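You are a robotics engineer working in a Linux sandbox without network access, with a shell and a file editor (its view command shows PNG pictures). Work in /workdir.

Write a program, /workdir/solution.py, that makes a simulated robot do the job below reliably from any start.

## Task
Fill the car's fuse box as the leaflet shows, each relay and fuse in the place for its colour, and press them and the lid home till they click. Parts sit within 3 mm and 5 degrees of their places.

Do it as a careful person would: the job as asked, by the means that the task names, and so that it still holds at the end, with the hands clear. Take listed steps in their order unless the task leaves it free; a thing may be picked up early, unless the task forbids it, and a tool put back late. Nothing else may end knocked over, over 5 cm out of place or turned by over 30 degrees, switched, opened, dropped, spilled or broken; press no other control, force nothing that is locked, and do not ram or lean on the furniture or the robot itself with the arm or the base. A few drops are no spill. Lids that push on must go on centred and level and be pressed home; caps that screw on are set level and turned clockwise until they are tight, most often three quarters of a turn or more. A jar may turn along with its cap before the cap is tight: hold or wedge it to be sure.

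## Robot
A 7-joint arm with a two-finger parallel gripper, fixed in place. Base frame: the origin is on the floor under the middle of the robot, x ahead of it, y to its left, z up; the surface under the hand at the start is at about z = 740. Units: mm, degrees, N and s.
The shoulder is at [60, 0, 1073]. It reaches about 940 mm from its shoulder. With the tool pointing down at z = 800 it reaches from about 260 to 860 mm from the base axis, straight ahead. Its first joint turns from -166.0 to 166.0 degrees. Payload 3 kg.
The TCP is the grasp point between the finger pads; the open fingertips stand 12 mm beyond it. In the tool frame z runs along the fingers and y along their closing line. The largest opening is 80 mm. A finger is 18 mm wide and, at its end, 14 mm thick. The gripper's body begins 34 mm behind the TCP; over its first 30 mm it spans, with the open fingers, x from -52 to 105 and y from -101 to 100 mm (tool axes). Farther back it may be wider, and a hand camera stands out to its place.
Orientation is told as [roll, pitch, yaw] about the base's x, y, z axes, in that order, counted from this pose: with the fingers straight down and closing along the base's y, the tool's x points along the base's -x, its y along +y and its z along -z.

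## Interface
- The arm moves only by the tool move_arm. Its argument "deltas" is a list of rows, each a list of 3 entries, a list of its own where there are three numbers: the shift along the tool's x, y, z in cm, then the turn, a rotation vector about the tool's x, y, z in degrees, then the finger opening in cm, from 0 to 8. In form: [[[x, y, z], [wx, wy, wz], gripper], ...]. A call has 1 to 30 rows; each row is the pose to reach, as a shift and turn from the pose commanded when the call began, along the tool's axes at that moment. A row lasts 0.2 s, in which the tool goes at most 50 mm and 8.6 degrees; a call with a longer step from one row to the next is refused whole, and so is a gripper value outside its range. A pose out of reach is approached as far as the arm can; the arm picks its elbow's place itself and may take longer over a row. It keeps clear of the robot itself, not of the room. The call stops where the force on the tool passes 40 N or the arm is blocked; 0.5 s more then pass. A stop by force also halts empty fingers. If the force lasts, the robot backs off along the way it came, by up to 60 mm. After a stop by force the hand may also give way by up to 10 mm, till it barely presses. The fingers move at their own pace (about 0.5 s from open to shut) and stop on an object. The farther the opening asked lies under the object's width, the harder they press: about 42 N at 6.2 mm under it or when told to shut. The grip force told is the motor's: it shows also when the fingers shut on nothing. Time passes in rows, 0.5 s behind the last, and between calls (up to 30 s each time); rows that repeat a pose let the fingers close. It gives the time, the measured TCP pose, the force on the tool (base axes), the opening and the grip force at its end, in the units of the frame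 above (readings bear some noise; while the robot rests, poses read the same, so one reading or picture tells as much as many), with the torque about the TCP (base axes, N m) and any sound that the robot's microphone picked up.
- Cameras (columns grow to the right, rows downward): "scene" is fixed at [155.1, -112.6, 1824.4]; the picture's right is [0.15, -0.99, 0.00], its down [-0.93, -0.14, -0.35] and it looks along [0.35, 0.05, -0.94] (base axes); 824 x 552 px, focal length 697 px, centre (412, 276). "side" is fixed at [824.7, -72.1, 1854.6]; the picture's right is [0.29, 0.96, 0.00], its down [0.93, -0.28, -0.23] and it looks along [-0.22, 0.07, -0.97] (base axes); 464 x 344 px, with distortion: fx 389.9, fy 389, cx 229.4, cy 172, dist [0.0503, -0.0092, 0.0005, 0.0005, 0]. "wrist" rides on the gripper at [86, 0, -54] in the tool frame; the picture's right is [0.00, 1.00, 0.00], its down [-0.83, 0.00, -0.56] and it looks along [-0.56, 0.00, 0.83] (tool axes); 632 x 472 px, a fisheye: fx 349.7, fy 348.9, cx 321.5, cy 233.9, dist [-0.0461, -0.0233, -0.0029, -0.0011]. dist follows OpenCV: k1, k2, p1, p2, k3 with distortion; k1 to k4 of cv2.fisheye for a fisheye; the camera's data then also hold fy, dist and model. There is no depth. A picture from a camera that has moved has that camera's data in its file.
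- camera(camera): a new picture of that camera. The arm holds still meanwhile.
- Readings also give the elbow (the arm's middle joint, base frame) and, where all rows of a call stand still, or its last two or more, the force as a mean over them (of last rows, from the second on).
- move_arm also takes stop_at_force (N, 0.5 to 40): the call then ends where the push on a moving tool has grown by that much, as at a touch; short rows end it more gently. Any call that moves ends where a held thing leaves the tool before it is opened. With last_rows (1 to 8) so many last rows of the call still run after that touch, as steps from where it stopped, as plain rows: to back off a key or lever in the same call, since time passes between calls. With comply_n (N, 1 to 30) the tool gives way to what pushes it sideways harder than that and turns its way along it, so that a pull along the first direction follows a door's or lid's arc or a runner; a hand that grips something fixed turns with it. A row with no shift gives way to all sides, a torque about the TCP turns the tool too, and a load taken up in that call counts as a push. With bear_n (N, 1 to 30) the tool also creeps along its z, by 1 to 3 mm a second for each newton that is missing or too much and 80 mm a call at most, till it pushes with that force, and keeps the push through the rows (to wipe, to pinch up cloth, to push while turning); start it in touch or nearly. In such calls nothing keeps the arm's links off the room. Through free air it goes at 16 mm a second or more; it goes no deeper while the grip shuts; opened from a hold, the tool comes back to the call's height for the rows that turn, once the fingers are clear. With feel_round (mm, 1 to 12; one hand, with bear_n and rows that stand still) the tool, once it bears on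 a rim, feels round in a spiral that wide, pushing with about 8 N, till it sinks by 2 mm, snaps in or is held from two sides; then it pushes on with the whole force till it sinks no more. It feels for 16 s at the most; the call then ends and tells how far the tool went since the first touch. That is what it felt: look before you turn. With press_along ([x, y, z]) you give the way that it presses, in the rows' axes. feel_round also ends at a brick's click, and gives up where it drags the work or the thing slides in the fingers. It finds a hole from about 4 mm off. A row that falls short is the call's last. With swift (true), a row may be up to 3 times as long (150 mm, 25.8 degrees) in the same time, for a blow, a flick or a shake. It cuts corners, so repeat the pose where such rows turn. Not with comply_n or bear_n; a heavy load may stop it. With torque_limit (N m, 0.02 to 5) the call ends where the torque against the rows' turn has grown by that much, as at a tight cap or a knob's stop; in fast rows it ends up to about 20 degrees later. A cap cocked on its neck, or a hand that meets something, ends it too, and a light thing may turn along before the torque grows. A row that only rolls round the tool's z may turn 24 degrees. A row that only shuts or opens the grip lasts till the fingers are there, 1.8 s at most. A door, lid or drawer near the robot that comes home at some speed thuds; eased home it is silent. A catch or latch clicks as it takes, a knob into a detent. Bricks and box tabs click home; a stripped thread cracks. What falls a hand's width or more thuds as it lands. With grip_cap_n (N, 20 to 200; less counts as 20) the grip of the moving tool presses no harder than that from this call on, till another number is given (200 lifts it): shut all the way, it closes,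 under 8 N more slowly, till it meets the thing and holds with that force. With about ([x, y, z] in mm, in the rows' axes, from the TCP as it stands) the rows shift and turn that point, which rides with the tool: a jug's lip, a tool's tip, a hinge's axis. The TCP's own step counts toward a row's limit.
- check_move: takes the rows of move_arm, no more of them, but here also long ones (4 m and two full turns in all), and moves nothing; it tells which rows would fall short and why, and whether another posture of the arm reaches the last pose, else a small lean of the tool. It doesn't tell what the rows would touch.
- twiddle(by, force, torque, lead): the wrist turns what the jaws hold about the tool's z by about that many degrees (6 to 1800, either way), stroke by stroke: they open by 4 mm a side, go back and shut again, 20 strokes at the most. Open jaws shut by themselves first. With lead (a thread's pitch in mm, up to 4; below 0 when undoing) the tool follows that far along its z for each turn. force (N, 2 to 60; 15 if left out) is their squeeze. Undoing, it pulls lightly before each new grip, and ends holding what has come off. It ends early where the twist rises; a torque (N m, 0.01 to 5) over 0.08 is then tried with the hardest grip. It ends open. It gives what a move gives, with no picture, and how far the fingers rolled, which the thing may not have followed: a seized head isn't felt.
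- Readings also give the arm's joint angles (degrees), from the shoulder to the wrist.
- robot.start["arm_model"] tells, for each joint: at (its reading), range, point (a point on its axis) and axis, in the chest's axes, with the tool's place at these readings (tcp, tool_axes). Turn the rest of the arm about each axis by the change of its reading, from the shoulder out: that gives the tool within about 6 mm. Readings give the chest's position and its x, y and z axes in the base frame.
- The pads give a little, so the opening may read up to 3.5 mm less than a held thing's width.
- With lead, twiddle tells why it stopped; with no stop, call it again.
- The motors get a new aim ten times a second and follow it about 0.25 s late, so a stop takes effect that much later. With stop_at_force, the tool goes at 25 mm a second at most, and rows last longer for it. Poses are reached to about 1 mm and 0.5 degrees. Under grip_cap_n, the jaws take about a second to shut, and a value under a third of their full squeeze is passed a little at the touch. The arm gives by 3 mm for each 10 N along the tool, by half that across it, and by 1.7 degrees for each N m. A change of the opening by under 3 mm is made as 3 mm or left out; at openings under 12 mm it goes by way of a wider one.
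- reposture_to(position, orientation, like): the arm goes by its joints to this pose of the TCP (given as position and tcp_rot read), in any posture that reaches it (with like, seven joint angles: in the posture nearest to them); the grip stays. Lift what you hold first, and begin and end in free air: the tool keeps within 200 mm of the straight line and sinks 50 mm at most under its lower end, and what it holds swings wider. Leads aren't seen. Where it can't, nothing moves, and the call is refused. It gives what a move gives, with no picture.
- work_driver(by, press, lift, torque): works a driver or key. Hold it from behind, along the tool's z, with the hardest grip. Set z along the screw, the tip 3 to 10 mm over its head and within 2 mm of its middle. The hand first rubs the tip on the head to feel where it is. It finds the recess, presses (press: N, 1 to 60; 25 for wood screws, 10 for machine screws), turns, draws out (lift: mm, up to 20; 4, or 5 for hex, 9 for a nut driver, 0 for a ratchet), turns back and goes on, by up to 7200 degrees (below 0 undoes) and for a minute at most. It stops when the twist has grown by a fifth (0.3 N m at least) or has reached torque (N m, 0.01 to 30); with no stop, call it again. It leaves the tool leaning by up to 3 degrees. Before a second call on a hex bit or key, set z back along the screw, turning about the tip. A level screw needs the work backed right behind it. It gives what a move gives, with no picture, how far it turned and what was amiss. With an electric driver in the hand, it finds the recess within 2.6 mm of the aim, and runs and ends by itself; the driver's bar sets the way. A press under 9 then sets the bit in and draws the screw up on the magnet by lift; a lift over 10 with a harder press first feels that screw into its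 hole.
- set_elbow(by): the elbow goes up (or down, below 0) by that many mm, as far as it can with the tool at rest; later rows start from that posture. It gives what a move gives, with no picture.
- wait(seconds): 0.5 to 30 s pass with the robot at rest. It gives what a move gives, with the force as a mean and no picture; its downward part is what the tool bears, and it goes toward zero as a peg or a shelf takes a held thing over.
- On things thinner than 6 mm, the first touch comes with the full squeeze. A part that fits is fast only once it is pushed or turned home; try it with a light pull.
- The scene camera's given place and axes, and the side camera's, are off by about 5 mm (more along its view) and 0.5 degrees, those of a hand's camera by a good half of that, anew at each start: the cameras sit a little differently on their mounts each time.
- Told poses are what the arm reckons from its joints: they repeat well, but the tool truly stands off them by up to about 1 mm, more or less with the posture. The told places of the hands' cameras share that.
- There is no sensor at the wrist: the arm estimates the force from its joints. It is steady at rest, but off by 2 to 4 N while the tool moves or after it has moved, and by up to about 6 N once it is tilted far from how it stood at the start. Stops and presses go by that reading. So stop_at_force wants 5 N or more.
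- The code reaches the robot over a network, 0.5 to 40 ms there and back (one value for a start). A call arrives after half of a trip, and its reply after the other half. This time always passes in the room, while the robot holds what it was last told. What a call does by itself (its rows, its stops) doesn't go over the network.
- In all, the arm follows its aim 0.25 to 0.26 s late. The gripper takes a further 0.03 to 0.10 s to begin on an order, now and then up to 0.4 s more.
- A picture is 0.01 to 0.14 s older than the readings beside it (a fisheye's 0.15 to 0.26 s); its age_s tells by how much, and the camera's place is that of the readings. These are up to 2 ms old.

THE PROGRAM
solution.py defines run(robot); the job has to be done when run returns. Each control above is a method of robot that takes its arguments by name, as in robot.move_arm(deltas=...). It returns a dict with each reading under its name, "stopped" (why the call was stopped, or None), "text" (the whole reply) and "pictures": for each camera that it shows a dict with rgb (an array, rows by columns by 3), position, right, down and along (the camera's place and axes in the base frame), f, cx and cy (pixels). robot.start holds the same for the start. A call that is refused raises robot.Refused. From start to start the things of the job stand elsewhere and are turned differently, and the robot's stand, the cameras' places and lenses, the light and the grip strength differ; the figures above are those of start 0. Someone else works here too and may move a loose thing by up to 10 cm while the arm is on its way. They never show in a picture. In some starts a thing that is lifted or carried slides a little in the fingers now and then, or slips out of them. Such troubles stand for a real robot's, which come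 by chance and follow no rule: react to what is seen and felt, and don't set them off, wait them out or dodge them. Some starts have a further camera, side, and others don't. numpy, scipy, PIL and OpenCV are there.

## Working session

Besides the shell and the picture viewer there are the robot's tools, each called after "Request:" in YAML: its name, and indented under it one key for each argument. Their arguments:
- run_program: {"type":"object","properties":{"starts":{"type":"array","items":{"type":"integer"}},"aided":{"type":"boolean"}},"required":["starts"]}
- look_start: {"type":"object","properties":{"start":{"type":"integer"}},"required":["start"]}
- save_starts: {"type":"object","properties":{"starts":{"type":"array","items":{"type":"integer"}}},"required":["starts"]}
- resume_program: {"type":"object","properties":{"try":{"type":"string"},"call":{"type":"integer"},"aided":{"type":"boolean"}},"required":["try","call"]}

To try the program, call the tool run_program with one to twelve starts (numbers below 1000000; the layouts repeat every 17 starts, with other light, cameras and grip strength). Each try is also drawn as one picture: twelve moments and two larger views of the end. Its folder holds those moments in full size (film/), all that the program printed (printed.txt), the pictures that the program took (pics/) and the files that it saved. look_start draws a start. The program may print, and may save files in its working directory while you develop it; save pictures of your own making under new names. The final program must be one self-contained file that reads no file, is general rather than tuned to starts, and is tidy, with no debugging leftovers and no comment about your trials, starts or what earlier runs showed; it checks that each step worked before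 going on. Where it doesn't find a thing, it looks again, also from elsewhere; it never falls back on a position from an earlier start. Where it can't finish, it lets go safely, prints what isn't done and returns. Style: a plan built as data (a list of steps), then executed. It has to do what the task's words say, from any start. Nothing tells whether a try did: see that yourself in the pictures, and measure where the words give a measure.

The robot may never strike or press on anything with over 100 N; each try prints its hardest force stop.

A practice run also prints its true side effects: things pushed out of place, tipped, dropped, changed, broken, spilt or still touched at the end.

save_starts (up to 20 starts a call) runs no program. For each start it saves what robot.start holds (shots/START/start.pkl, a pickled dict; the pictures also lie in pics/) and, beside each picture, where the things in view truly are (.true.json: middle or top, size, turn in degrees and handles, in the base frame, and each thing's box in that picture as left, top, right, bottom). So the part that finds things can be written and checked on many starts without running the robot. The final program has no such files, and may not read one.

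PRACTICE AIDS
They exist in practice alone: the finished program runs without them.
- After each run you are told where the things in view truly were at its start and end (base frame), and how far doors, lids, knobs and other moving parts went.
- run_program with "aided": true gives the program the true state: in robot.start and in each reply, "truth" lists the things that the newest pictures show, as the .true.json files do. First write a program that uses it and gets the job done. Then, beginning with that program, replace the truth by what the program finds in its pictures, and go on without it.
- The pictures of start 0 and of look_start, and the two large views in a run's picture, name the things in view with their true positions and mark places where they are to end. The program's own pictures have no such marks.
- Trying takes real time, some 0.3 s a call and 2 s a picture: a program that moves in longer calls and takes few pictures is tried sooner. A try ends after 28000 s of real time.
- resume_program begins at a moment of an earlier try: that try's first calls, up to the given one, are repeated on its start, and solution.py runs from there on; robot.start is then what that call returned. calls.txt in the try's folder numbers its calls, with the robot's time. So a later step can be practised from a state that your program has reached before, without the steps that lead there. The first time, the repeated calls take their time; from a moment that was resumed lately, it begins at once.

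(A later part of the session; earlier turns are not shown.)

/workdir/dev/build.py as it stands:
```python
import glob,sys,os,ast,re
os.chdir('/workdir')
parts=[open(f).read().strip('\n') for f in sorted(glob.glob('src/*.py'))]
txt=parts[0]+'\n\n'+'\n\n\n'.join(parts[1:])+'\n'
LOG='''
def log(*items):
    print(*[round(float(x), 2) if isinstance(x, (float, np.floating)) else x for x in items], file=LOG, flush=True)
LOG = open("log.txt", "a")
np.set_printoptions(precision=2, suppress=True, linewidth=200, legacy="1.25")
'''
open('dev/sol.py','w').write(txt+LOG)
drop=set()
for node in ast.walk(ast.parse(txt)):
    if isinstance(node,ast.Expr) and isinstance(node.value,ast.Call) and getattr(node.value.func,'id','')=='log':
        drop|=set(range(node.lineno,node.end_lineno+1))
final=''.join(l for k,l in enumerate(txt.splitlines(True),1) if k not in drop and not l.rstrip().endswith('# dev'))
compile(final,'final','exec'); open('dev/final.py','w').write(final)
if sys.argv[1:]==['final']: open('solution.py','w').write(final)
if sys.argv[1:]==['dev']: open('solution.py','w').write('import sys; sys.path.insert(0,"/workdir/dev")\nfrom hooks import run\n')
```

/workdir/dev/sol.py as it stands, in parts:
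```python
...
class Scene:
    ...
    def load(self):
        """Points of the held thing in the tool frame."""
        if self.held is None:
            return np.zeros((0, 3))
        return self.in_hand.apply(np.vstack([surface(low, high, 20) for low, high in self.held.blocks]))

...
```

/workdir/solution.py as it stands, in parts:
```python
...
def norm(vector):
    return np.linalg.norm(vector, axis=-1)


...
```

View /workdir/runs/038_start1024/film.png

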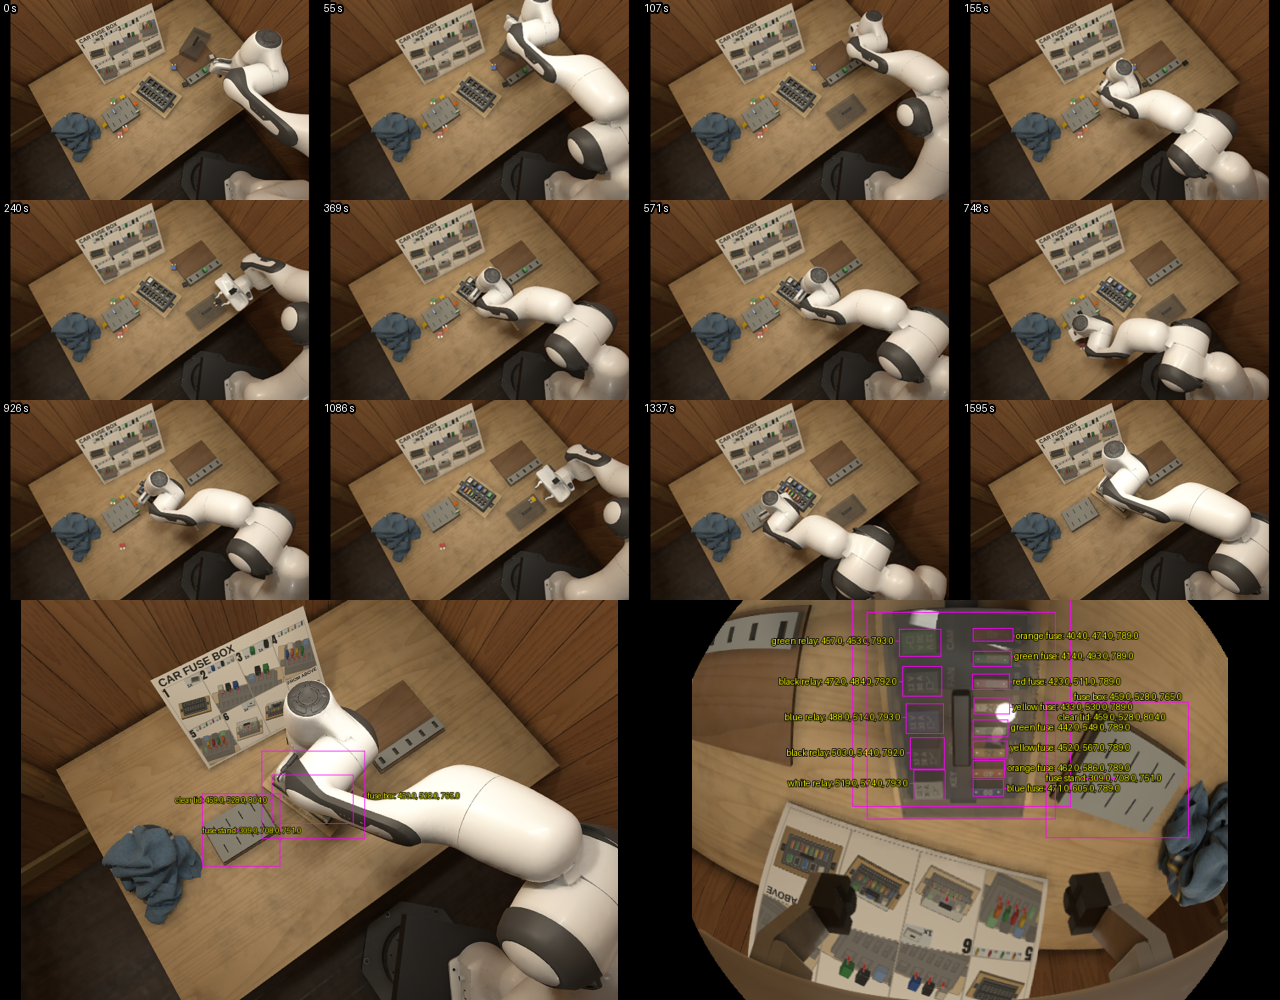

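Request:
run_program:
  starts: [1026,1027,1028,1029,1030,1031,1032,1033]

```text
start 1026: the program ran to its end; ended at 1319 s after 1025 calls; force stops 0; side effects: none; picture: runs/039_start1026/film.png
truly, at the start (base frame, mm): fuse box middle [603.0, 415.0, 765.0], turned -65.0 degrees; blue fuse middle [491.0, 532.0, 749.0], turned -45.0 degrees; orange fuse middle [511.0, 625.0, 744.0], turned 122.0 degrees; yellow fuse middle [477.0, 576.0, 767.0], turned -45.0 degrees; green fuse middle [294.0, 616.0, 747.0], turned 131.0 degrees; yellow fuse middle [457.0, 496.0, 749.0], turned -47.0 degrees; red fuse middle [392.0, 661.0, 767.0], turned -45.0 degrees; green fuse middle [499.0, 670.0, 744.0], turned 22.0 degrees; orange fuse middle [435.0, 534.0, 767.0], turned -45.0 degrees; white relay middle [747.0, 100.0, 750.0], turned -17.0 degrees; black relay middle [633.0, 206.0, 750.0], turned 133.0 degrees; blue relay middle [738.0, 201.0, 768.0], turned -47.0 degrees; black relay middle [825.0, 36.0, 750.0], turned 65.0 degrees; green relay middle [772.0, 165.0, 768.0], turned -47.0 degrees; clear lid middle [923.0, 227.0, 780.0], turned -8.0 degrees
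truly, at the end (base frame, mm): fuse box middle [603.0, 415.0, 765.0], turned -64.0 degrees; blue fuse middle [550.0, 471.0, 789.0], turned -64.0 degrees; orange fuse middle [614.0, 339.0, 789.0], turned -64.0 degrees; yellow fuse middle [568.0, 433.0, 789.0], turned -64.0 degrees; green fuse middle [577.0, 414.0, 789.0], turned -64.0 degrees; yellow fuse middle [586.0, 395.0, 789.0], turned -64.0 degrees; red fuse middle [595.0, 376.0, 789.0], turned -64.0 degrees; green fuse middle [604.0, 357.0, 789.0], turned 116.0 degrees; orange fuse middle [559.0, 452.0, 789.0], turned -64.0 degrees; white relay middle [603.0, 490.0, 793.0], turned -64.0 degrees; black relay middle [647.0, 398.0, 793.0], turned -64.0 degrees; blue relay middle [632.0, 429.0, 792.0], turned -64.0 degrees; black relay middle [617.0, 459.0, 792.0], turned -64.0 degrees; green relay middle [662.0, 368.0, 793.0], turned -64.0 degrees; clear lid middle [603.0, 415.0, 804.0], turned 116.0 degrees; fuse box leaflet middle [793.0, 626.0, 873.0], turned -39.0 degrees
Done.

start 1027: the program ran to its end; ended at 1479 s after 1130 calls; force stops 0; side effects: none; picture: runs/039_start1027/film.png
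truly, at the start (base frame, mm): fuse box middle [665.0, 66.0, 765.0], turned -90.0 degrees; blue fuse middle [680.0, 226.0, 748.0], turned -78.0 degrees; orange fuse middle [651.0, 450.0, 744.0], turned 75.0 degrees; yellow fuse middle [586.0, 390.0, 767.0], turned -87.0 degrees; green fuse middle [564.0, 462.0, 744.0], turned 62.0 degrees; yellow fuse middle [557.0, 225.0, 750.0], turned -49.0 degrees; red fuse middle [645.0, 390.0, 767.0], turned -90.0 degrees; green fuse middle [487.0, 364.0, 744.0], turned 121.0 degrees; orange fuse middle [696.0, 273.0, 744.0], turned 97.0 degrees; white relay middle [479.0, -285.0, 750.0], turned -42.0 degrees; black relay middle [555.0, -115.0, 768.0], turned -90.0 degrees; blue relay middle [555.0, -165.0, 768.0], turned -90.0 degrees; black relay middle [502.0, -344.0, 750.0], turned -40.0 degrees; green relay middle [695.0, -81.0, 755.0], turned 94.0 degrees; clear lid middle [699.0, -315.0, 777.0], turned -130.0 degrees; relay stand middle [630.0, -215.0, 750.0], turned -90.0 degrees
truly, at the end (base frame, mm): fuse box middle [665.0, 66.0, 765.0], turned -90.0 degrees; blue fuse middle [641.0, 140.0, 789.0], turned -90.0 degrees; orange fuse middle [641.0, 119.0, 789.0], turned -90.0 degrees; yellow fuse middle [641.0, 98.0, 789.0], turned -90.0 degrees; green fuse middle [641.0, 77.0, 789.0], turned -90.0 degrees; yellow fuse middle [641.0, 56.0, 789.0], turned -90.0 degrees; red fuse middle [641.0, 35.0, 789.0], turned -90.0 degrees; green fuse middle [640.0, 14.0, 789.0], turned -90.0 degrees; orange fuse middle [640.0, -7.0, 789.0], turned -90.0 degrees; white relay middle [697.0, 134.0, 792.0], turned -90.0 degrees; black relay middle [696.0, 32.0, 792.0], turned -90.0 degrees; blue relay middle [697.0, 66.0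, 792.0], turned -90.0 degrees; black relay middle [698.0, 100.0, 792.0], turned -90.0 degrees; green relay middle [697.0, -2.0, 792.0], turned -90.0 degrees; clear lid middle [665.0, 66.0, 804.0], turned -90.0 degrees; fuse box leaflet middle [888.0, 53.0, 873.0], turned -97.0 degrees
Done.

start 1028: the program ran to its end; ended at 1392 s after 1070 calls; force stops 0; side effects: none; picture: runs/039_start1028/film.png
truly, at the start (base frame, mm): fuse box middle [605.0, -80.0, 765.0], turned -90.0 degrees; blue fuse middle [556.0, 285.0, 748.0], turned 91.0 degrees; orange fuse middle [581.0, 64.0, 744.0], turned -155.0 degrees; yellow fuse middle [660.0, 72.0, 744.0], turned -4.0 degrees; green fuse middle [610.0, 285.0, 747.0], turned 85.0 degrees; yellow fuse middle [701.0, 154.0, 744.0], turned -95.0 degrees; red fuse middle [649.0, 282.0, 749.0], turned 90.0 degrees; green fuse middle [645.0, 160.0, 767.0], turned -90.0 degrees; orange fuse middle [716.0, 231.0, 744.0], turned 67.0 degrees; white relay middle [612.0, -504.0, 752.0], turned -94.0 degrees; black relay middle [549.0, -225.0, 752.0], turned 86.0 degrees; blue relay middle [555.0, -315.0, 768.0], turned -90.0 degrees; black relay middle [505.0, -488.0, 750.0], turned -13.0 degrees; green relay middle [555.0, -365.0, 768.0], turned -90.0 degrees; clear lid middle [670.0, -365.0, 780.0], turned -90.0 degrees; fuse stand middle [615.0, 180.0, 751.0], turned -90.0 degrees
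truly, at the end (base frame, mm): fuse box middle [605.0, -80.0, 765.0], turned -90.0 degrees; blue fuse middle [580.0, -6.0, 789.0], turned -90.0 degrees; orange fuse middle [580.0, -153.0, 789.0], turned -90.0 degrees; yellow fuse middle [580.0, -48.0, 789.0], turned -90.0 degrees; green fuse middle [580.0, -132.0, 789.0], turned -90.0 degrees; yellow fuse middle [581.0, -90.0, 789.0], turned -90.0 degrees; red fuse middle [580.0, -111.0, 789.0], turned -90.0 degrees; green fuse middle [581.0, -69.0, 789.0], turned -90.0 degrees; orange fuse middle [581.0, -27.0, 789.0], turned -90.0 degrees; white relay middle [636.0, -12.0, 793.0], turned -90.0 degrees; black relay middle [637.0, -114.0, 793.0], turned -90.0 degrees; blue relay middle [636.0, -80.0, 792.0], turned -90.0 degrees; black relay middle [636.0, -46.0, 792.0], turned -90.0 degrees; green relay middle [636.0, -148.0, 792.0], turned -90.0 degrees; clear lid middle [605.0, -80.0, 804.0], turned 90.0 degrees; fuse box leaflet middle [883.0, 16.0, 873.0], turned -94.0 degrees
Done.

start 1029: the program ran to its end; ended at 1541 s after 1228 calls; force stops 0; side effects: none; picture: runs/039_start1029/film.png
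truly, at the start (base frame, mm): fuse box middle [484.0, 513.0, 765.0], turned -45.0 degrees; blue fuse middle [262.0, 792.0, 755.0], turned 135.0 degrees; orange fuse middle [420.0, 719.0, 744.0], turned -80.0 degrees; yellow fuse middle [369.0, 774.0, 744.0], turned -177.0 degrees; green fuse middle [202.0, 691.0, 744.0], turned 32.0 degrees; yellow fuse middle [272.0, 696.0, 767.0], turned -45.0 degrees; red fuse middle [395.0, 641.0, 747.0], turned -100.0 degrees; green fuse middle [309.0, 823.0, 744.0], turned 151.0 degrees; orange fuse middle [329.0, 640.0, 767.0], turned -45.0 degrees; white relay middle [650.0, 156.0, 750.0], turned -111.0 degrees; black relay middle [524.0, 314.0, 750.0], turned -36.0 degrees; blue relay middle [615.0, 311.0, 768.0], turned -45.0 degrees; black relay middle [721.0, 148.0, 750.0], turned -89.0 degrees; green relay middle [675.0, 307.0, 758.0], turned 37.0 degrees; clear lid middle [815.0, 350.0, 780.0], turned -127.0 degrees
truly, at the end (base frame, mm): fuse box middle [484.0, 513.0, 765.0], turned -45.0 degrees; blue fuse middle [415.0, 547.0, 789.0], turned -45.0 degrees; orange fuse middle [519.0, 443.0, 789.0], turned -45.0 degrees; yellow fuse middle [475.0, 488.0, 789.0], turned -45.0 degrees; green fuse middle [460.0, 503.0, 789.0], turned 135.0 degrees; yellow fuse middle [445.0, 518.0, 789.0], turned -45.0 degrees; red fuse middle [490.0, 473.0, 789.0], turned -45.0 degrees; green fuse middle [505.0, 458.0, 789.0], turned -45.0 degrees; orange fuse middle [430.0, 532.0, 789.0], turned -45.0 degrees; white relay middle [459.0, 584.0, 793.0], turned -45.0 degrees; black relay middle [483.0, 559.0, 792.0], turned -45.0 degrees; blue relay middle [507.0, 535.0, 793.0], turned 135.0 degrees; black relay middle [531.0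, 511.0, 792.0], turned -45.0 degrees; green relay middle [555.0, 487.0, 792.0], turned -45.0 degrees; clear lid middle [484.0, 513.0, 804.0], turned -45.0 degrees; fuse box leaflet middle [613.0, 756.0, 873.0], turned -47.0 degrees
Done.

start 1030: the program ran to its end; ended at 1464 s after 1132 calls; force stops 0; side effects: none; picture: runs/039_start1030/film.png
truly, at the start (base frame, mm): fuse box middle [605.0, -130.0, 765.0], turned -90.0 degrees; blue fuse middle [708.0, 246.0, 744.0], turned -9.0 degrees; orange fuse middle [585.0, 110.0, 767.0], turned -90.0 degrees; yellow fuse middle [642.0, 25.0, 747.0], turned -151.0 degrees; green fuse middle [713.0, 158.0, 744.0], turned -158.0 degrees; yellow fuse middle [708.0, 64.0, 744.0], turned -123.0 degrees; red fuse middle [576.0, 22.0, 744.0], turned 144.0 degrees; green fuse middle [537.0, 185.0, 749.0], turned 178.0 degrees; orange fuse middle [585.0, 70.0, 767.0], turned -90.0 degrees; white relay middle [515.0, -559.0, 750.0], turned 102.0 degrees; black relay middle [555.0, -315.0, 768.0], turned -90.0 degrees; blue relay middle [702.0, -297.0, 758.0], turned 73.0 degrees; black relay middle [484.0, -479.0, 750.0], turned 178.0 degrees; green relay middle [749.0, -381.0, 754.0], turned 0.0 degrees; clear lid middle [719.0, -489.0, 779.0], turned 16.0 degrees; fuse stand middle [615.0, 130.0, 751.0], turned -90.0 degrees
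truly, at the end (base frame, mm): fuse box middle [605.0, -130.0, 765.0], turned -90.0 degrees; blue fuse middle [581.0, -56.0, 789.0], turned -90.0 degrees; orange fuse middle [581.0, -203.0, 789.0], turned -90.0 degrees; yellow fuse middle [581.0, -140.0, 789.0], turned -90.0 degrees; green fuse middle [581.0, -119.0, 789.0], turned -90.0 degrees; yellow fuse middle [581.0, -98.0, 789.0], turned -90.0 degrees; red fuse middle [581.0, -161.0, 789.0], turned -90.0 degrees; green fuse middle [581.0, -182.0, 789.0], turned -90.0 degrees; orange fuse middle [581.0, -77.0, 789.0], turned -90.0 degrees; white relay middle [637.0, -62.0, 793.0], turned -90.0 degrees; black relay middle [637.0, -164.0, 793.0], turned 90.0 degrees; blue relay middle [637.0, -130.0, 792.0], turned -90.0 degrees; black relay middle [637.0, -96.0, 792.0], turned -90.0 degrees; green relay middle [637.0, -198.0, 792.0], turned -90.0 degrees; clear lid middle [605.0, -130.0, 804.0], turned 90.0 degrees; fuse box leaflet middle [899.0, -72.0, 873.0], turned -103.0 degrees
Done.

start 1031: the program ran to its end; ended at 1261 s after 1005 calls; force stops 0; side effects: none; picture: runs/039_start1031/film.png
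truly, at the start (base frame, mm): fuse box middle [605.0, -15.0, 765.0], turned 0.0 degrees; blue fuse middle [484.0, 368.0, 744.0], turned -92.0 degrees; orange fuse middle [436.0, 139.0, 744.0], turned -31.0 degrees; yellow fuse middle [626.0, 341.0, 744.0], turned 118.0 degrees; green fuse middle [585.0, 290.0, 767.0], turned -90.0 degrees; yellow fuse middle [696.0, 193.0, 747.0], turned -8.0 degrees; red fuse middle [645.0, 290.0, 767.0], turned -90.0 degrees; green fuse middle [645.0, 210.0, 767.0], turned -90.0 degrees; orange fuse middle [534.0, 186.0, 747.0], turned -139.0 degrees; white relay middle [460.0, -402.0, 750.0], turned -100.0 degrees; black relay middle [486.0, -185.0, 750.0], turned -118.0 degrees; blue relay middle [555.0, -265.0, 768.0], turned -90.0 degrees; black relay middle [514.0, -423.0, 752.0], turned -180.0 degrees; green relay middle [555.0, -315.0, 768.0], turned -90.0 degrees; clear lid middle [670.0, -315.0, 780.0], turned -90.0 degrees; relay stand middle [630.0, -315.0, 750.0], turned -90.0 degrees
truly, at the end (base frame, mm): fuse box middle [605.0, -15.0, 765.0], turned 0.0 degrees; blue fuse middle [531.0, -38.0, 789.0], turned 0.0 degrees; orange fuse middle [552.0, -39.0, 789.0], turned 0.0 degrees; yellow fuse middle [615.0, -39.0, 789.0], turned 0.0 degrees; green fuse middle [594.0, -39.0, 789.0], turned 0.0 degrees; yellow fuse middle [573.0, -39.0, 789.0], turned 0.0 degrees; red fuse middle [636.0, -39.0, 789.0], turned 0.0 degrees; green fuse middle [657.0, -39.0, 789.0], turned 0.0 degrees; orange fuse middle [678.0, -39.0, 789.0], turned 0.0 degrees; white relay middle [537.0, 17.0, 792.0], turned 0.0 degrees; black relay middle [639.0, 17.0, 792.0], turned 0.0 degrees; blue relay middle [605.0, 17.0, 792.0],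 turned 0.0 degrees; black relay middle [571.0, 17.0, 792.0], turned 0.0 degrees; green relay middle [673.0, 17.0, 792.0], turned 0.0 degrees; clear lid middle [605.0, -15.0, 804.0], turned 180.0 degrees; fuse stand middle [615.0, 230.0, 751.0], turned -90.0 degrees
Done.

start 1032: the program ran to its end; ended at 1399 s after 1057 calls; force stops 0; side effects: none; picture: runs/039_start1032/film.png
truly, at the start (base frame, mm): fuse box middle [484.0, 442.0, 765.0], turned -45.0 degrees; blue fuse middle [345.0, 716.0, 744.0], turned 159.0 degrees; orange fuse middle [258.0, 751.0, 744.0], turned 39.0 degrees; yellow fuse middle [380.0, 541.0, 744.0], turned 29.0 degrees; green fuse middle [244.0, 654.0, 767.0], turned -45.0 degrees; yellow fuse middle [191.0, 687.0, 744.0], turned 133.0 degrees; red fuse middle [428.0, 610.0, 749.0], turned -5.0 degrees; green fuse middle [343.0, 640.0, 767.0], turned -45.0 degrees; orange fuse middle [403.0, 573.0, 744.0], turned 35.0 degrees; white relay middle [658.0, 124.0, 750.0], turned 108.0 degrees; black relay middle [580.0, 276.0, 768.0], turned -45.0 degrees; blue relay middle [615.0, 366.0, 753.0], turned 135.0 degrees; black relay middle [698.0, 93.0, 754.0], turned -123.0 degrees; green relay middle [651.0, 205.0, 768.0], turned -45.0 degrees; clear lid middle [817.0, 266.0, 778.0], turned 80.0 degrees; fuse stand middle [308.0, 633.0, 751.0], turned -45.0 degrees
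truly, at the end (base frame, mm): fuse box middle [484.0, 442.0, 765.0], turned -45.0 degrees; blue fuse middle [415.0, 477.0, 789.0], turned -45.0 degrees; orange fuse middle [430.0, 462.0, 789.0], turned -45.0 degrees; yellow fuse middle [475.0, 417.0, 789.0], turned -45.0 degrees; green fuse middle [504.0, 388.0, 790.0], turned -45.0 degrees; yellow fuse middle [445.0, 447.0, 789.0], turned -45.0 degrees; red fuse middle [489.0, 402.0, 789.0], turned -45.0 degrees; green fuse middle [460.0, 432.0, 789.0], turned -45.0 degrees; orange fuse middle [519.0, 373.0, 789.0], turned -45.0 degrees; white relay middle [459.0, 513.0, 793.0], turned -45.0 degrees; black relay middle [483.0, 488.0, 793.0], turned -45.0 degrees; blue relay middle [507.0, 465.0, 792.0], turned -45.0 degrees; black relay middle [531.0, 440.0, 793.0], turned -45.0 degrees; green relay middle [555.0, 416.0, 793.0], turned -45.0 degrees; clear lid middle [484.0, 442.0, 804.0], turned -45.0 degrees; fuse box leaflet middle [680.0, 658.0, 873.0], turned -57.0 degrees
Done.

start 1033: the program ran to its end; ended at 1238 s after 974 calls; force stops 0; side effects: none; picture: runs/039_start1033/film.png
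truly, at the start (base frame, mm): fuse box middle [484.0, 442.0, 765.0], turned -45.0 degrees; blue fuse middle [330.0, 516.0, 747.0], turned 105.0 degrees; orange fuse middle [371.0, 684.0, 744.0], turned 58.0 degrees; yellow fuse middle [371.0, 612.0, 767.0], turned -45.0 degrees; green fuse middle [244.0, 654.0, 767.0], turned -45.0 degrees; yellow fuse middle [132.0, 609.0, 744.0], turned -23.0 degrees; red fuse middle [286.0, 697.0, 767.0], turned -45.0 degrees; green fuse middle [232.0, 530.0, 744.0], turned -124.0 degrees; orange fuse middle [167.0, 691.0, 744.0], turned 65.0 degrees; white relay middle [661.0, 95.0, 750.0], turned 83.0 degrees; black relay middle [520.0, 249.0, 750.0], turned 120.0 degrees; blue relay middle [588.0, 334.0, 754.0], turned 135.0 degrees; black relay middle [793.0, 158.0, 752.0], turned -36.0 degrees; green relay middle [651.0, 205.0, 768.0], turned -45.0 degrees; clear lid middle [732.0, 286.0, 780.0], turned -45.0 degrees; relay stand middle [704.0, 258.0, 750.0], turned -45.0 degrees
truly, at the end (base frame, mm): fuse box middle [484.0, 442.0, 765.0], turned -45.0 degrees; blue fuse middle [415.0, 477.0, 789.0], turned 135.0 degrees; orange fuse middle [519.0, 373.0, 789.0], turned -45.0 degrees; yellow fuse middle [475.0, 417.0, 789.0], turned -45.0 degrees; green fuse middle [504.0, 388.0, 789.0], turned -45.0 degrees; yellow fuse middle [445.0, 447.0, 789.0], turned -45.0 degrees; red fuse middle [489.0, 402.0, 789.0], turned -45.0 degrees; green fuse middle [460.0, 432.0, 789.0], turned -45.0 degrees; orange fuse middle [430.0, 462.0, 789.0], turned -45.0 degrees; white relay middle [459.0, 513.0, 793.0], turned -45.0 degrees; black relay middle [483.0, 489.0, 793.0], turned -45.0 degrees; blue relay middle [507.0,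 464.0, 793.0], turned -45.0 degrees; black relay middle [531.0, 440.0, 792.0], turned -45.0 degrees; green relay middle [555.0, 416.0, 792.0], turned -45.0 degrees; clear lid middle [484.0, 442.0, 804.0], turned -45.0 degrees; fuse box leaflet middle [673.0, 659.0, 873.0], turned -37.0 degrees
Done.
```

```bash
cd /workdir; cp solution.py dev/final_039.py; cat > dev/check_end.py <<'EOF'
import numpy as np
# box x y yaw | fuses (listing order) x y | relays x y | lid x y
D={
1017:"400 -439 -149|451 -381 324 -456 379 -424 343 -445 415 -402 361 -434 397 -413 433 -392|475 -432 387 -484 416 -467 446 -449 358 -501|400 -439",
1018:"556 428 125|617 381 533 502 569 451 581 433 593 416 557 468 546 485 605 399|568 354 548 382 530 410 510 438 491 466|556 428",
1019:"661 -35 -173|731 -3 710 -5 689 -8 606 -18 648 -13 627 -15 668 -10 585 -20|732 -59 699 -63 665 -67 631 -71 597 -75|661 -35",
1020:"605 20 -90|581 93 580 72 581 51 581 30 580 9 581 -12 581 -33 580 -54|637 88 637 54 637 20 637 -14 637 -48|605 20",
1021:"491 397 26|436 343 568 407 474 361 493 371 511 380 530 389 549 399 455 352|416 395 508 440 477 426 447 410 538 455|491 397",
1022:"578 398 41|538 331 554 345 569 359 585 373 601 387 617 400 633 414 649 428|505 377 582 444 557 422 531 399 608 466|578 398",
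1023:"605 -130 -90|581 -56 581 -203 581 -98 581 -119 581 -140 581 -161 581 -182 581 -77|637 -62 637 -164 637 -130 637 -96 637 -198|605 -130",
1024:"459 528 -117|471 605 462 586 433 530 442 549 452 567 423 511 414 493 404 474|519 574 472 484 488 514 503 544 457 453|459 528",
1025:"414 512 -45|345 548 449 443 404 488 389 503 374 518 419 473 434 458 360 533|388 583 461 511 436 535 412 559 484 487|414 512",
1026:"603 415 -64|550 471 614 339 568 433 577 414 586 395 595 376 604 357 559 452|603 490 647 398 632 429 617 459 662 368|603 415",
1027:"665 66 -90|641 140 641 119 641 98 641 77 641 56 641 35 640 14 640 -7|697 134 696 32 697 66 698 100 697 -2|665 66",
1028:"605 -80 -90|580 -6 580 -153 580 -48 580 -132 581 -90 580 -111 581 -69 581 -27|636 -12 637 -114 636 -80 636 -46 636 -148|605 -80",
1029:"484 513 -45|415 547 519 443 475 488 460 503 445 518 490 473 505 458 430 532|459 584 483 559 507 535 531 511 555 487|484 513",
1030:"605 -130 -90|581 -56 581 -203 581 -140 581 -119 581 -98 581 -161 581 -182 581 -77|637 -62 637 -164 637 -130 637 -96 637 -198|605 -130",
1031:"605 -15 0|531 -38 552 -39 615 -39 594 -39 573 -39 636 -39 657 -39 678 -39|537 17 639 17 605 17 571 17 673 17|605 -15",
1032:"484 442 -45|415 477 430 462 475 417 504 388 445 447 489 402 460 432 519 373|459 513 483 488 507 465 531 440 555 416|484 442",
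1033:"484 442 -45|415 477 519 373 475 417 504 388 445 447 489 402 460 432 430 462|459 513 483 489 507 464 531 440 555 416|484 442",
}
F=["blue","orange","yellow","green","yellow","red","green","orange"];R=["white","black","blue","black","green"]
for s,t in D.items():
    b,f,r,l=[np.array(x.split(),float) for x in t.split("|")]
    a=np.radians(b[2]);M=np.array([[np.cos(a),-np.sin(a)],[np.sin(a),np.cos(a)]])
    worst=0;ok=True
    for pts,cols,pk in((f,F,[(21*(k-3.5),-24) for k in range(8)]),(r,R,[(34*(k-2),32) for k in range(5)])):
        q=(pts.reshape(-1,2)-b[:2])@M;d=np.linalg.norm(q[:,None]-np.array(pk),axis=2);j=d.argmin(1)
        ok&=len(set(j))==len(cols) and all(cols[i]==cols[k] for i,k in enumerate(j));worst=max(worst,d.min(1).max())
    print(s,"colours right" if ok else "WRONG","worst %.1f mm"%worst,"lid off %.1f"%np.linalg.norm(l-b[:2]))
EOF
python3 dev/check_end.py; cat dev/hooks.py; cat dev/sum.sh; python3 dev/build.py dev
```

```text
1017 colours right worst 0.7 mm lid off 0.0
1018 colours right worst 1.3 mm lid off 0.0
1019 colours right worst 0.8 mm lid off 0.0
1020 colours right worst 1.1 mm lid off 0.0
1021 colours right worst 1.0 mm lid off 0.0
1022 colours right worst 1.0 mm lid off 0.0
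1023 colours right worst 0.5 mm lid off 0.0
1024 colours right worst 0.9 mm lid off 0.0
1025 colours right worst 1.0 mm lid off 0.0
1026 colours right worst 1.1 mm lid off 0.0
1027 colours right worst 1.1 mm lid off 0.0
1028 colours right worst 1.1 mm lid off 0.0
1029 colours right worst 1.2 mm lid off 0.0
1030 colours right worst 0.5 mm lid off 0.0
1031 colours right worst 1.1 mm lid off 0.0
1032 colours right worst 0.8 mm lid off 0.0
1033 colours right worst 0.8 mm lid off 0.0
import sys,pickle; sys.path.insert(0,'/workdir/dev')
import sol
from sol import *
VIEWS=[]
_look=Scene.look
def look(self):
    v=_look(self); P=lambda p:None if p is None else (p.p,p.R)
    n=len(VIEWS); VIEWS.append(n)
    log('view',n,self.arm.pose.p,np.array(hand_angles(self.arm.pose.R)).round(),'t',self.arm.reading['t'],'elbow',round(self.arm.elbow_drift),'q',np.round(self.arm.reading['joint angles']).astype(int),posture(self.arm.pose).angles[2:].round())
    pickle.dump(dict(pic=dict(rgb=cv2.imencode('.png',v.rgb)[1],position=v.told.p,right=v.told.R[:,0],down=v.told.R[:,1],along=v.told.R[:,2],f=v.focal[0],fy=v.focal[1],cx=v.centre[0],cy=v.centre[1],dist=v.fisheye,model='fisheye'),
        truth=self.arm.robot.truth,hand=P(v.hand),opening=v.opening,mount=P(self.mount),wood=self.wood,held=self.held and self.held.name,in_hand=P(self.in_hand),
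        things={k:P(t.pose) for k,t in self.things.items()},parts=[(p.name,P(p.pose)) for p in self.parts]),open(f'view{n:03d}.pkl','wb'))
    return v
Scene.look=look
def allparts(): return [Part(RELAY,c) for c in 'white black blue black green'.split()]+[Part(FUSE,c) for c in 'blue orange yellow green yellow red green orange'.split()]
_survey=Scene.survey
def survey(self):
    _survey(self); P=lambda p:None if p is None else (p.p,p.R)
    pickle.dump((self.around,[({'box':'fuse box'}.get(k,k),)+P(t.pose) for k,t in self.things.items()],[(p.name,p.pose.p,p.pose.R,p.score,0) for p in self.parts if p.pose]),open(f'world{len(VIEWS):03d}.pkl','wb'))
Scene.survey=survey

class Proxy:
    def __init__(s,r): s.r=r; s.truth=None
    def __getattr__(s,k): return getattr(s.r,k)
    def camera(s,**k):
        o=s.r.camera(**k); s.truth=o.get('truth'); return o
def run(robot): sol.run(Proxy(robot))
exec(open('/workdir/dev/mode.py').read())
#!/bin/bash
for f in /workdir/runs/$1/log.txt; do echo "--- $(basename $(dirname $f)) views $(grep -c '^view' $f) elbow-calls $(grep -c '^elbow' $f) drags $(grep -c '^drag' $f) lays $(grep -c '^lay' $f)"; awk '/^view/{v=$2} /^!!!!!|^reach|^put down/{print v": "$0}' $f | sed 's/  */ /g; s/!!!!! //' | cut -c1-${2:-110} | head -${3:-14}; done
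```

Request:
run_program:
  starts: [1024]

```text
start 1024: the program ran to its end; ended at 1518 s after 1123 calls; force stops 0; side effects: none; picture: runs/040_start1024/film.png
truly, at the start (base frame, mm): fuse box middle [459.0, 528.0, 765.0], turned -117.0 degrees; blue fuse middle [315.0, 739.0, 767.0], turned -45.0 degrees; orange fuse middle [238.0, 661.0, 747.0], turned -146.0 degrees; yellow fuse middle [406.0, 716.0, 747.0], turned -141.0 degrees; green fuse middle [376.0, 766.0, 744.0], turned -176.0 degrees; yellow fuse middle [231.0, 774.0, 749.0], turned 143.0 degrees; red fuse middle [197.0, 683.0, 744.0], turned 19.0 degrees; green fuse middle [338.0, 611.0, 768.0], turned -135.0 degrees; orange fuse middle [381.0, 634.0, 749.0], turned -45.0 degrees; white relay middle [752.0, 238.0, 758.0], turned -40.0 degrees; black relay middle [555.0, 378.0, 750.0], turned 29.0 degrees; blue relay middle [647.0, 457.0, 756.0], turned 135.0 degrees; black relay middle [728.0, 151.0, 750.0], turned 142.0 degrees; green relay middle [651.0, 276.0, 768.0], turned -45.0 degrees; clear lid middle [812.0, 354.0, 779.0], turned 160.0 degrees; relay stand middle [704.0, 329.0, 750.0], turned -45.0 degrees
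truly, at the end (base frame, mm): fuse box middle [459.0, 528.0, 765.0], turned -117.0 degrees; blue fuse middle [471.0, 605.0, 789.0], turned -117.0 degrees; orange fuse middle [462.0, 586.0, 789.0], turned -117.0 degrees; yellow fuse middle [433.0, 530.0, 789.0], turned 63.0 degrees; green fuse middle [442.0, 549.0, 789.0], turned -117.0 degrees; yellow fuse middle [452.0, 567.0, 789.0], turned -117.0 degrees; red fuse middle [423.0, 511.0, 789.0], turned -117.0 degrees; green fuse middle [414.0, 493.0, 789.0], turned 63.0 degrees; orange fuse middle [404.0, 474.0, 789.0], turned -117.0 degrees; white relay middle [518.0, 574.0, 793.0], turned -117.0 degrees; black relay middle [472.0, 483.0, 793.0], turned -117.0 degrees; blue relay middle [487.0, 514.0, 793.0], turned -117.0 degrees; black relay middle [503.0, 544.0, 793.0], turned -117.0 degrees; green relay middle [456.0, 453.0, 793.0], turned -117.0 degrees; clear lid middle [459.0, 528.0, 804.0], turned 63.0 degrees; fuse stand middle [308.0, 709.0, 751.0], turned -46.0 degrees
Done.
```

```bash
cd /workdir; cp dev/final_039.py solution.py; bash dev/sum.sh '040*' 140 30; python3 - <<'EOF'
import re
for run in ("038_start1024","040_start1024"):
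    L=[l.split() for l in open(f"/workdir/runs/{run}/calls.txt")]
    t=[float(l[1]) for l in L]; 
    for i in range(1,len(L)-1):
        if L[i][3]=="move_arm" and abs(t[i]-t[i-1]-6.5)<0.35 and L[i+1][3]=="move_arm" and L[i-1][3]=="move_arm" and t[i+1]-t[i]>2.5 and t[i-1]-t[i-2]<1.6:
            print(run,L[i][0],t[i],[ (round(t[k]-t[k-1],1),L[k][3][0]) for k in range(i-3,min(i+9,len(L)))])
EOF
ls runs/038_start1024/pics | head -5; ls runs/038_start1024/pics | wc -l
```

```text
--- 040_start1024 views 113 elbow-calls 0 drags 2 lays 12
038_start1024 303 413.9 [(3.2, 'm'), (1.3, 'm'), (1.2, 'm'), (6.5, 'm'), (3.3, 'm'), (1.5, 'm'), (1.1, 'm'), (1.3, 'm'), (3.5, 'm'), (0.7, 'm'), (0.0, 'c'), (4.2, 'm')]
038_start1024 978 1294.6 [(1.5, 'm'), (1.1, 'm'), (1.1, 'm'), (6.5, 'm'), (6.6, 'm'), (3.8, 'm'), (5.9, 'm'), (1.1, 'm'), (1.5, 'm'), (1.3, 'm'), (4.4, 'm'), (0.7, 'm')]
038_start1024 1002 1344.7 [(1.4, 'm'), (1.1, 'm'), (1.1, 'm'), (6.5, 'm'), (6.6, 'm'), (3.7, 'm'), (1.5, 'm'), (0.7, 'm'), (0.0, 'c'), (4.3, 'm'), (0.7, 'm'), (0.0, 'c')]
040_start1024 872 1179.8 [(1.4, 'm'), (1.1, 'm'), (1.1, 'm'), (6.6, 'm'), (6.5, 'm'), (3.7, 'm'), (5.9, 'm'), (1.1, 'm'), (1.6, 'm'), (1.2, 'm'), (4.6, 'm'), (0.7, 'm')]
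040_start1024 893 1228.0 [(1.3, 'm'), (1.1, 'm'), (1.1, 'm'), (6.6, 'm'), (6.5, 'm'), (3.8, 'm'), (1.5, 'm'), (0.7, 'm'), (0.1, 'c'), (3.9, 'm'), (0.8, 'm'), (0.0, 'c')]
000_scene.json
000_scene.png
000_side.json
000_side.png
000_wrist.json
244
```

```bash
cd /workdir; python3 - <<'EOF'
import json,glob,numpy as np
run="038_start1024"
L=[l.split() for l in open(f"runs/{run}/calls.txt")]
t=[float(l[1]) for l in L]
pics=sorted(glob.glob(f"runs/{run}/pics/*.json"))[3:]
k=0;seg=[];first=1
for i,l in enumerate(L):
    if l[3]=="camera":
        j=json.load(open(pics[k])); k+=1
        print(k,f"c{i+1}",np.round(j["position"]).astype(int).tolist(),len(seg), " ".join(seg) if len(seg)>3 else "")
        seg=[]
    else: seg.append(("%.1f"%(t[i]-t[i-1]) if i else "")+("" if l[3]=="move_arm" else l[3]))
EOF
```

```text
1 c2 [149, 450, 1824] 1 
2 c5 [373, 143, 1085] 2 
3 c8 [270, 274, 1085] 2 
4 c11 [117, 340, 1085] 2 
5 c14 [177, 665, 1084] 2 
6 c18 [286, 567, 1085] 3 
7 c21 [420, 625, 1084] 2 
8 c24 [425, 770, 1084] 2 
9 c27 [839, 295, 1085] 2 
10 c30 [734, 192, 1085] 2 
11 c33 [597, 244, 1085] 2 
12 c36 [586, 390, 1085] 2 
13 c40 [730, 210, 994] 3 
14 c43 [713, 399, 903] 2 
15 c55 [721, 393, 865] 11 1.3 1.1 0.8 0.7 0.7 0.7 0.7 3.8 1.1 1.5 0.7
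16 c58 [478, 170, 848] 2 
17 c72 [671, 253, 929] 13 0.8 0.7 0.7 0.7 1.0 0.7 2.8 1.2 1.1 1.5 1.6 4.9 0.7
18 c75 [791, 168, 903] 2 
19 c84 [394, 253, 913] 8 1.6 1.3 0.7 3.8 1.1 1.5 5.7 0.8
20 c93 [414, 586, 945] 8 1.2 0.7 2.2 1.1 1.5 1.2 1.7 0.7
21 c96 [279, 551, 905] 2 
22 c104 [415, 587, 955] 7 1.5 1.1 3.7 1.1 1.6 5.3 0.7
23 c109 [278, 554, 905] 4 1.9 0.7 0.8 0.7
24 c135 [244, 587, 861] 25 0.9 0.8 0.7 1.7 0.7 0.7 0.8 0.7 0.7 1.1 1.1 1.2 1.1 1.1 1.1 1.1 1.2 0.9 1.3 0.9 1.5 3.9 4.2 1.2set_elbow 0.7
25 c138 [532, 163, 913] 2 
26 c147 [411, 268, 984] 8 1.5 1.4 0.7 3.6 1.1 1.5 3.6 0.8
27 c158 [536, 160, 953] 10 5.7 1.4 0.7 0.7 2.3 1.0 1.5 1.2 1.6 0.8
28 c161 [362, 353, 903] 2 
29 c175 [370, 406, 876] 13 1.4 1.2 0.7 0.7 0.7 0.7 0.7 3.6 1.1 1.5 5.7 0.8 0.7
30 c184 [396, 242, 969] 8 2.9 0.7 0.7 0.7 0.7 0.8 0.7 0.7
31 c211 [307, 642, 920] 26 1.0 0.7 0.7 0.8 0.7 1.7 0.7 0.8 0.7 0.7 0.7 1.1 1.1 1.2 1.1 1.1 1.1 1.2 1.1 0.9 1.7 1.1 1.6 1.6 2.2 0.7
32 c214 [433, 586, 898] 2 
33 c228 [379, 119, 918] 13 1.6 5.4 1.3 0.8 0.7 0.7 0.8 0.7 3.5 1.1 1.5 4.0 1.5
34 c242 [508, 144, 952] 13 1.3 0.7 0.7 0.7 0.8 0.7 2.3 1.1 1.5 1.3 1.8 1.4set_elbow 0.7
35 c246 [356, 170, 966] 3 
36 c257 [491, 112, 946] 10 1.5 1.1 0.7 0.7 0.8 3.5 1.1 1.5 3.9 0.7
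37 c263 [371, 333, 902] 5 2.7 0.8 0.7 0.7 0.7
38 c288 [360, 387, 876] 24 1.0 0.7 0.7 0.7 0.9 1.7 0.7 0.8 1.1 1.1 1.1 1.1 1.2 1.1 1.1 1.1 0.9 1.6 1.5 1.5 5.9 2.8 1.3set_elbow 0.7
39 c292 [404, 146, 990] 3 
40 c310 [344, 300, 933] 17 3.7 2.4 0.7 0.7 0.7 0.8 0.7 3.2 1.3 1.2 6.5 3.3 1.5 1.1 1.3 3.5 0.7
41 c313 [420, 454, 936] 2 
42 c326 [462, 515, 878] 12 1.6 1.3 0.7 0.7 0.7 0.8 0.7 3.7 1.1 1.5 4.1 0.8
43 c339 [471, 484, 854] 12 1.2 0.8 0.7 0.7 0.7 0.8 2.1 0.9 1.5 1.3 4.6 0.7
44 c342 [683, 218, 921] 2 
45 c355 [693, 74, 890] 12 1.5 1.1 0.7 0.7 0.8 3.7 1.1 1.5 5.5 1.0 0.8set_elbow 0.7
46 c365 [422, 225, 908] 9 1.1set_elbow 2.6 0.7 0.7 0.7 0.8 0.7 0.7 0.7
47 c402 [393, 241, 969] 36 1.1 0.7 0.7 0.7 0.7 0.8 1.7 0.7 0.7 0.7 0.8 1.1 1.1 1.1 1.1 1.2 1.1 1.1 1.1 0.9 3.8 1.1 1.1 0.9 1.0 3.7 1.1 1.1 1.0 2.5 1.5 0.9 1.5 2.7 0.8set_elbow 0.7
48 c411 [504, 143, 952] 8 1.3set_elbow 2.5 0.7 0.8 0.7 0.7 0.7 0.8
49 c436 [635, 499, 880] 24 0.9 0.8 0.7 1.7 0.7 0.7 0.8 0.7 0.7 1.1 1.2 1.1 1.1 1.1 1.1 1.2 1.1 0.9 1.7 1.2 1.5 1.4 2.4 0.7
50 c439 [456, 454, 855] 2 
51 c452 [672, 383, 926] 12 1.3 1.1 0.7 0.8 0.7 0.7 0.7 3.7 1.2 1.5 3.9 0.7
52 c461 [552, 474, 886] 8 1.8 0.8 0.7 0.7 0.7 0.7 0.8 0.7
53 c488 [404, 199, 885] 26 1.0 0.7 0.7 0.7 0.7 0.8 1.7 0.7 0.7 0.8 0.7 0.7 1.1 1.1 1.2 1.1 1.1 1.1 1.1 1.0 1.3 1.1 1.5 1.4 2.8 0.8
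54 c491 [395, 216, 970] 2 
55 c501 [286, 316, 951] 9 1.2 1.3 0.7 0.7 3.6 1.1 1.5 2.2 0.7
56 c510 [410, 638, 890] 8 1.8 0.7 0.7 0.8 0.7 0.7 0.7 0.7
57 c536 [442, 428, 865] 25 0.9 0.7 0.7 1.9 0.7 0.8 0.7 0.7 0.7 1.1 1.2 1.1 1.1 1.1 1.2 1.1 1.1 0.9 1.5 1.2 1.5 9.6 4.4 1.2set_elbow 0.8
58 c539 [604, 316, 921] 2 
59 c555 [464, 374, 902] 15 4.7 2.6 1.0set_elbow 0.7 0.8 2.8 1.4 1.1 3.7 1.6 1.3 1.2 5.2 1.1set_elbow 0.7
60 c558 [565, 270, 922] 2 
61 c569 [420, 268, 887] 10 1.6 5.4 1.3 1.0set_elbow 3.5 1.1 1.6 5.6 3.8 0.7
62 c583 [495, 107, 903] 13 1.8 0.7 0.7 0.8 0.7 0.7 2.1 1.1 1.6 1.2 1.2set_elbow 1.5 0.7
63 c587 [353, 170, 968] 3 
64 c600 [481, 121, 952] 12 1.4 1.1 0.7 0.8 0.7 0.7 0.7 3.5 1.2 1.5 4.9 0.7
65 c609 [362, 324, 890] 8 2.7 0.7 0.7 0.7 0.7 0.8 0.7 0.7
66 c636 [427, 398, 862] 26 0.9 0.8 0.7 0.7 0.7 0.8 1.9 0.7 0.7 0.7 0.7 1.2 1.1 1.1 1.1 1.2 1.1 1.1 1.1 0.9 1.6 0.9 1.5 4.3 2.9 0.7
67 c639 [383, 302, 887] 2 
68 c652 [428, 398, 865] 12 2.0 1.4 0.8 0.7 0.7 0.7 0.7 3.6 2.7 1.5 5.1 0.7
69 c661 [637, 197, 946] 8 1.5 0.7 2.3 1.1 1.5 1.1 2.0 0.8
70 c664 [589, 337, 914] 2 
71 c676 [497, 298, 909] 11 1.4 1.2 0.7 0.7 0.7 0.7 3.8 1.1 1.5 4.1 0.8
72 c681 [418, 375, 883] 4 2.3 0.7 0.7 0.7
73 c707 [236, 731, 944] 25 0.8 0.8 0.7 0.7 0.7 0.8 2.0 0.7 0.7 0.7 1.1 1.2 1.1 1.1 1.1 1.2 1.1 1.1 0.9 1.3 1.0 1.5 3.1 2.2 0.7
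74 c710 [376, 678, 913] 2 
75 c724 [458, 600, 909] 13 2.4 1.1 0.8 0.7 0.7 0.7 0.7 3.8 1.6 1.5 5.7 2.9 0.8
76 c737 [434, 527, 883] 12 1.4 0.7 0.7 0.7 0.7 0.8 2.3 1.1 1.5 1.3 4.0 0.7
77 c741 [312, 673, 916] 3 
78 c754 [190, 584, 892] 12 1.5 1.1 0.7 0.7 0.9 0.7 0.8 3.7 1.1 1.5 3.9 0.7
79 c759 [296, 589, 917] 4 2.3 0.7 0.7 0.8
80 c787 [156, 579, 883] 27 0.9 0.8 0.7 0.7 0.7 0.7 2.0 0.7 0.7 0.7 0.7 0.8 1.1 1.1 1.1 1.1 1.2 1.1 1.1 1.1 0.9 1.6 0.9 1.5 3.5 1.6 0.8
81 c790 [375, 230, 902] 2 
82 c802 [417, 262, 965] 11 2.2 1.1 0.7 0.7 0.8 3.7 1.1 1.5 5.9 3.9 0.7
83 c816 [535, 156, 945] 13 5.7 1.2 0.7 0.7 0.7 0.7 0.8 2.6 1.2 1.6 1.3 4.7 0.7
84 c819 [278, 682, 901] 2 
85 c831 [417, 498, 873] 11 1.4 1.2 0.7 0.7 0.7 3.6 1.1 1.5 5.3 1.1set_elbow 0.7
86 c837 [116, 704, 919] 5 2.0 0.8 0.7 0.7 0.7
87 c860 [312, 714, 871] 22 0.9 0.8 0.7 0.7 0.7 0.7 2.3 1.1 1.2 1.1 1.1 1.1 1.1 1.2 1.1 0.9 1.5 1.2 1.5 1.5 3.6 0.7
88 c863 [543, 144, 876] 2 
89 c866 [493, 144, 967] 2 
90 c869 [507, 287, 955] 2 
91 c873 [414, 627, 890] 3 
92 c876 [405, 475, 865] 2 
93 c881 [317, 642, 915] 4 1.3 1.1 2.4 0.7
94 c885 [412, 782, 916] 3 
95 c901 [297, 292, 940] 15 1.5 5.4 1.1 0.9set_elbow 0.7 0.8 0.7 0.7 0.7 3.7 1.2 1.5 1.3set_elbow 4.6 0.7
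96 c915 [321, 192, 966] 13 2.0 0.7 0.7 0.8 0.7 0.7 2.1 1.2 1.5 1.2 1.3set_elbow 1.5 0.8
97 c918 [280, 325, 946] 2 
98 c932 [425, 614, 900] 13 1.3 1.2 0.7 0.7 0.7 0.8 0.7 3.5 1.1 1.5 5.7 0.8 0.7
99 c940 [397, 456, 869] 7 2.9 0.7 0.7 0.7 0.7 0.8 0.7
100 c963 [340, 599, 916] 22 0.9 0.7 0.8 0.7 0.7 0.7 1.9 1.1 1.2 1.1 1.1 1.1 1.2 1.1 1.1 0.9 1.5 1.2 1.5 1.3 3.6 0.7
101 c966 [456, 778, 898] 2 
102 c987 [290, 312, 930] 20 1.4 1.4 0.7 0.7 0.7 0.7 0.8 3.1 1.5 1.1 1.1 6.5 6.6 3.8 5.9 1.1 1.5 1.3 4.4 0.7
103 c990 [398, 207, 964] 2 
104 c1007 [528, 162, 952] 16 1.5 1.3 0.7 0.8 0.7 0.7 0.7 3.3 1.4 1.1 1.1 6.5 6.6 3.7 1.5 0.7
105 c1010 [414, 568, 894] 2 
106 c1025 [385, 436, 862] 14 5.8 1.3 0.8set_elbow 0.7 0.7 0.7 0.8 0.7 2.1 1.1 1.6 1.2 1.8 0.7
107 c1029 [275, 650, 917] 3 
108 c1045 [124, 644, 883] 15 1.4 5.6 1.2 1.3set_elbow 0.7 0.7 0.7 0.7 0.7 3.6 1.3 1.5 5.7 0.7 0.7
109 c1054 [102, 620, 1007] 8 2.8 0.7 0.7 0.8 0.7 0.7 0.7 0.8
110 c1078 [325, 672, 1007] 23 0.9 0.8 0.7 1.9 0.8 0.7 0.7 0.7 0.8 1.1 1.1 1.1 1.1 1.1 1.2 1.1 0.9 1.3 1.4 1.5 3.0 2.6 0.7
111 c1081 [240, 803, 1006] 2 
112 c1094 [290, 486, 1006] 12 1.9 1.3 0.8 0.7 0.7 0.7 0.7 3.8 2.5 1.5 4.3 0.7
113 c1107 [128, 582, 916] 12 1.3 0.7 0.8 0.7 0.7 0.7 2.2 1.1 1.5 1.2 2.1 0.7
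114 c1110 [229, 684, 882] 2 
115 c1121 [374, 228, 900] 10 1.4 1.1 0.7 0.8 3.5 1.1 1.5 5.8 0.7 0.7
116 c1126 [416, 259, 964] 4 2.9 0.7 0.7 0.8
117 c1151 [536, 156, 943] 24 0.9 0.7 0.7 0.8 0.7 0.7 1.9 0.7 0.8 0.7 1.1 1.1 1.1 1.2 1.1 1.1 1.1 0.9 1.4 1.1 1.5 1.3 2.6 0.8
118 c1154 [370, 330, 900] 2 
119 c1169 [380, 423, 876] 14 1.2 1.2 0.7 0.7 0.7 0.7 0.8 3.7 1.3 1.5 4.0 0.7 0.7 0.8
```

```bash
cd /workdir; cat > solution.py <<'EOF'
def run(robot):
    print(robot.start["text"][:700])
EOF
sed -n 384,400p runs/038_start1024/calls.txt | tr '\n' ';'
```

```text
384 514.2 s move_arm;385 515.1 s move_arm;386 518.9 s move_arm;387 520.0 s move_arm;388 521.1 s move_arm;389 522.0 s move_arm;390 523.0 s move_arm;391 526.7 s move_arm;392 527.8 s move_arm;393 528.9 s move_arm;394 529.9 s move_arm;395 532.4 s move_arm;396 533.9 s move_arm;397 534.8 s move_arm;398 536.3 s move_arm;399 539.0 s move_arm;400 539.8 s set_elbow;
```

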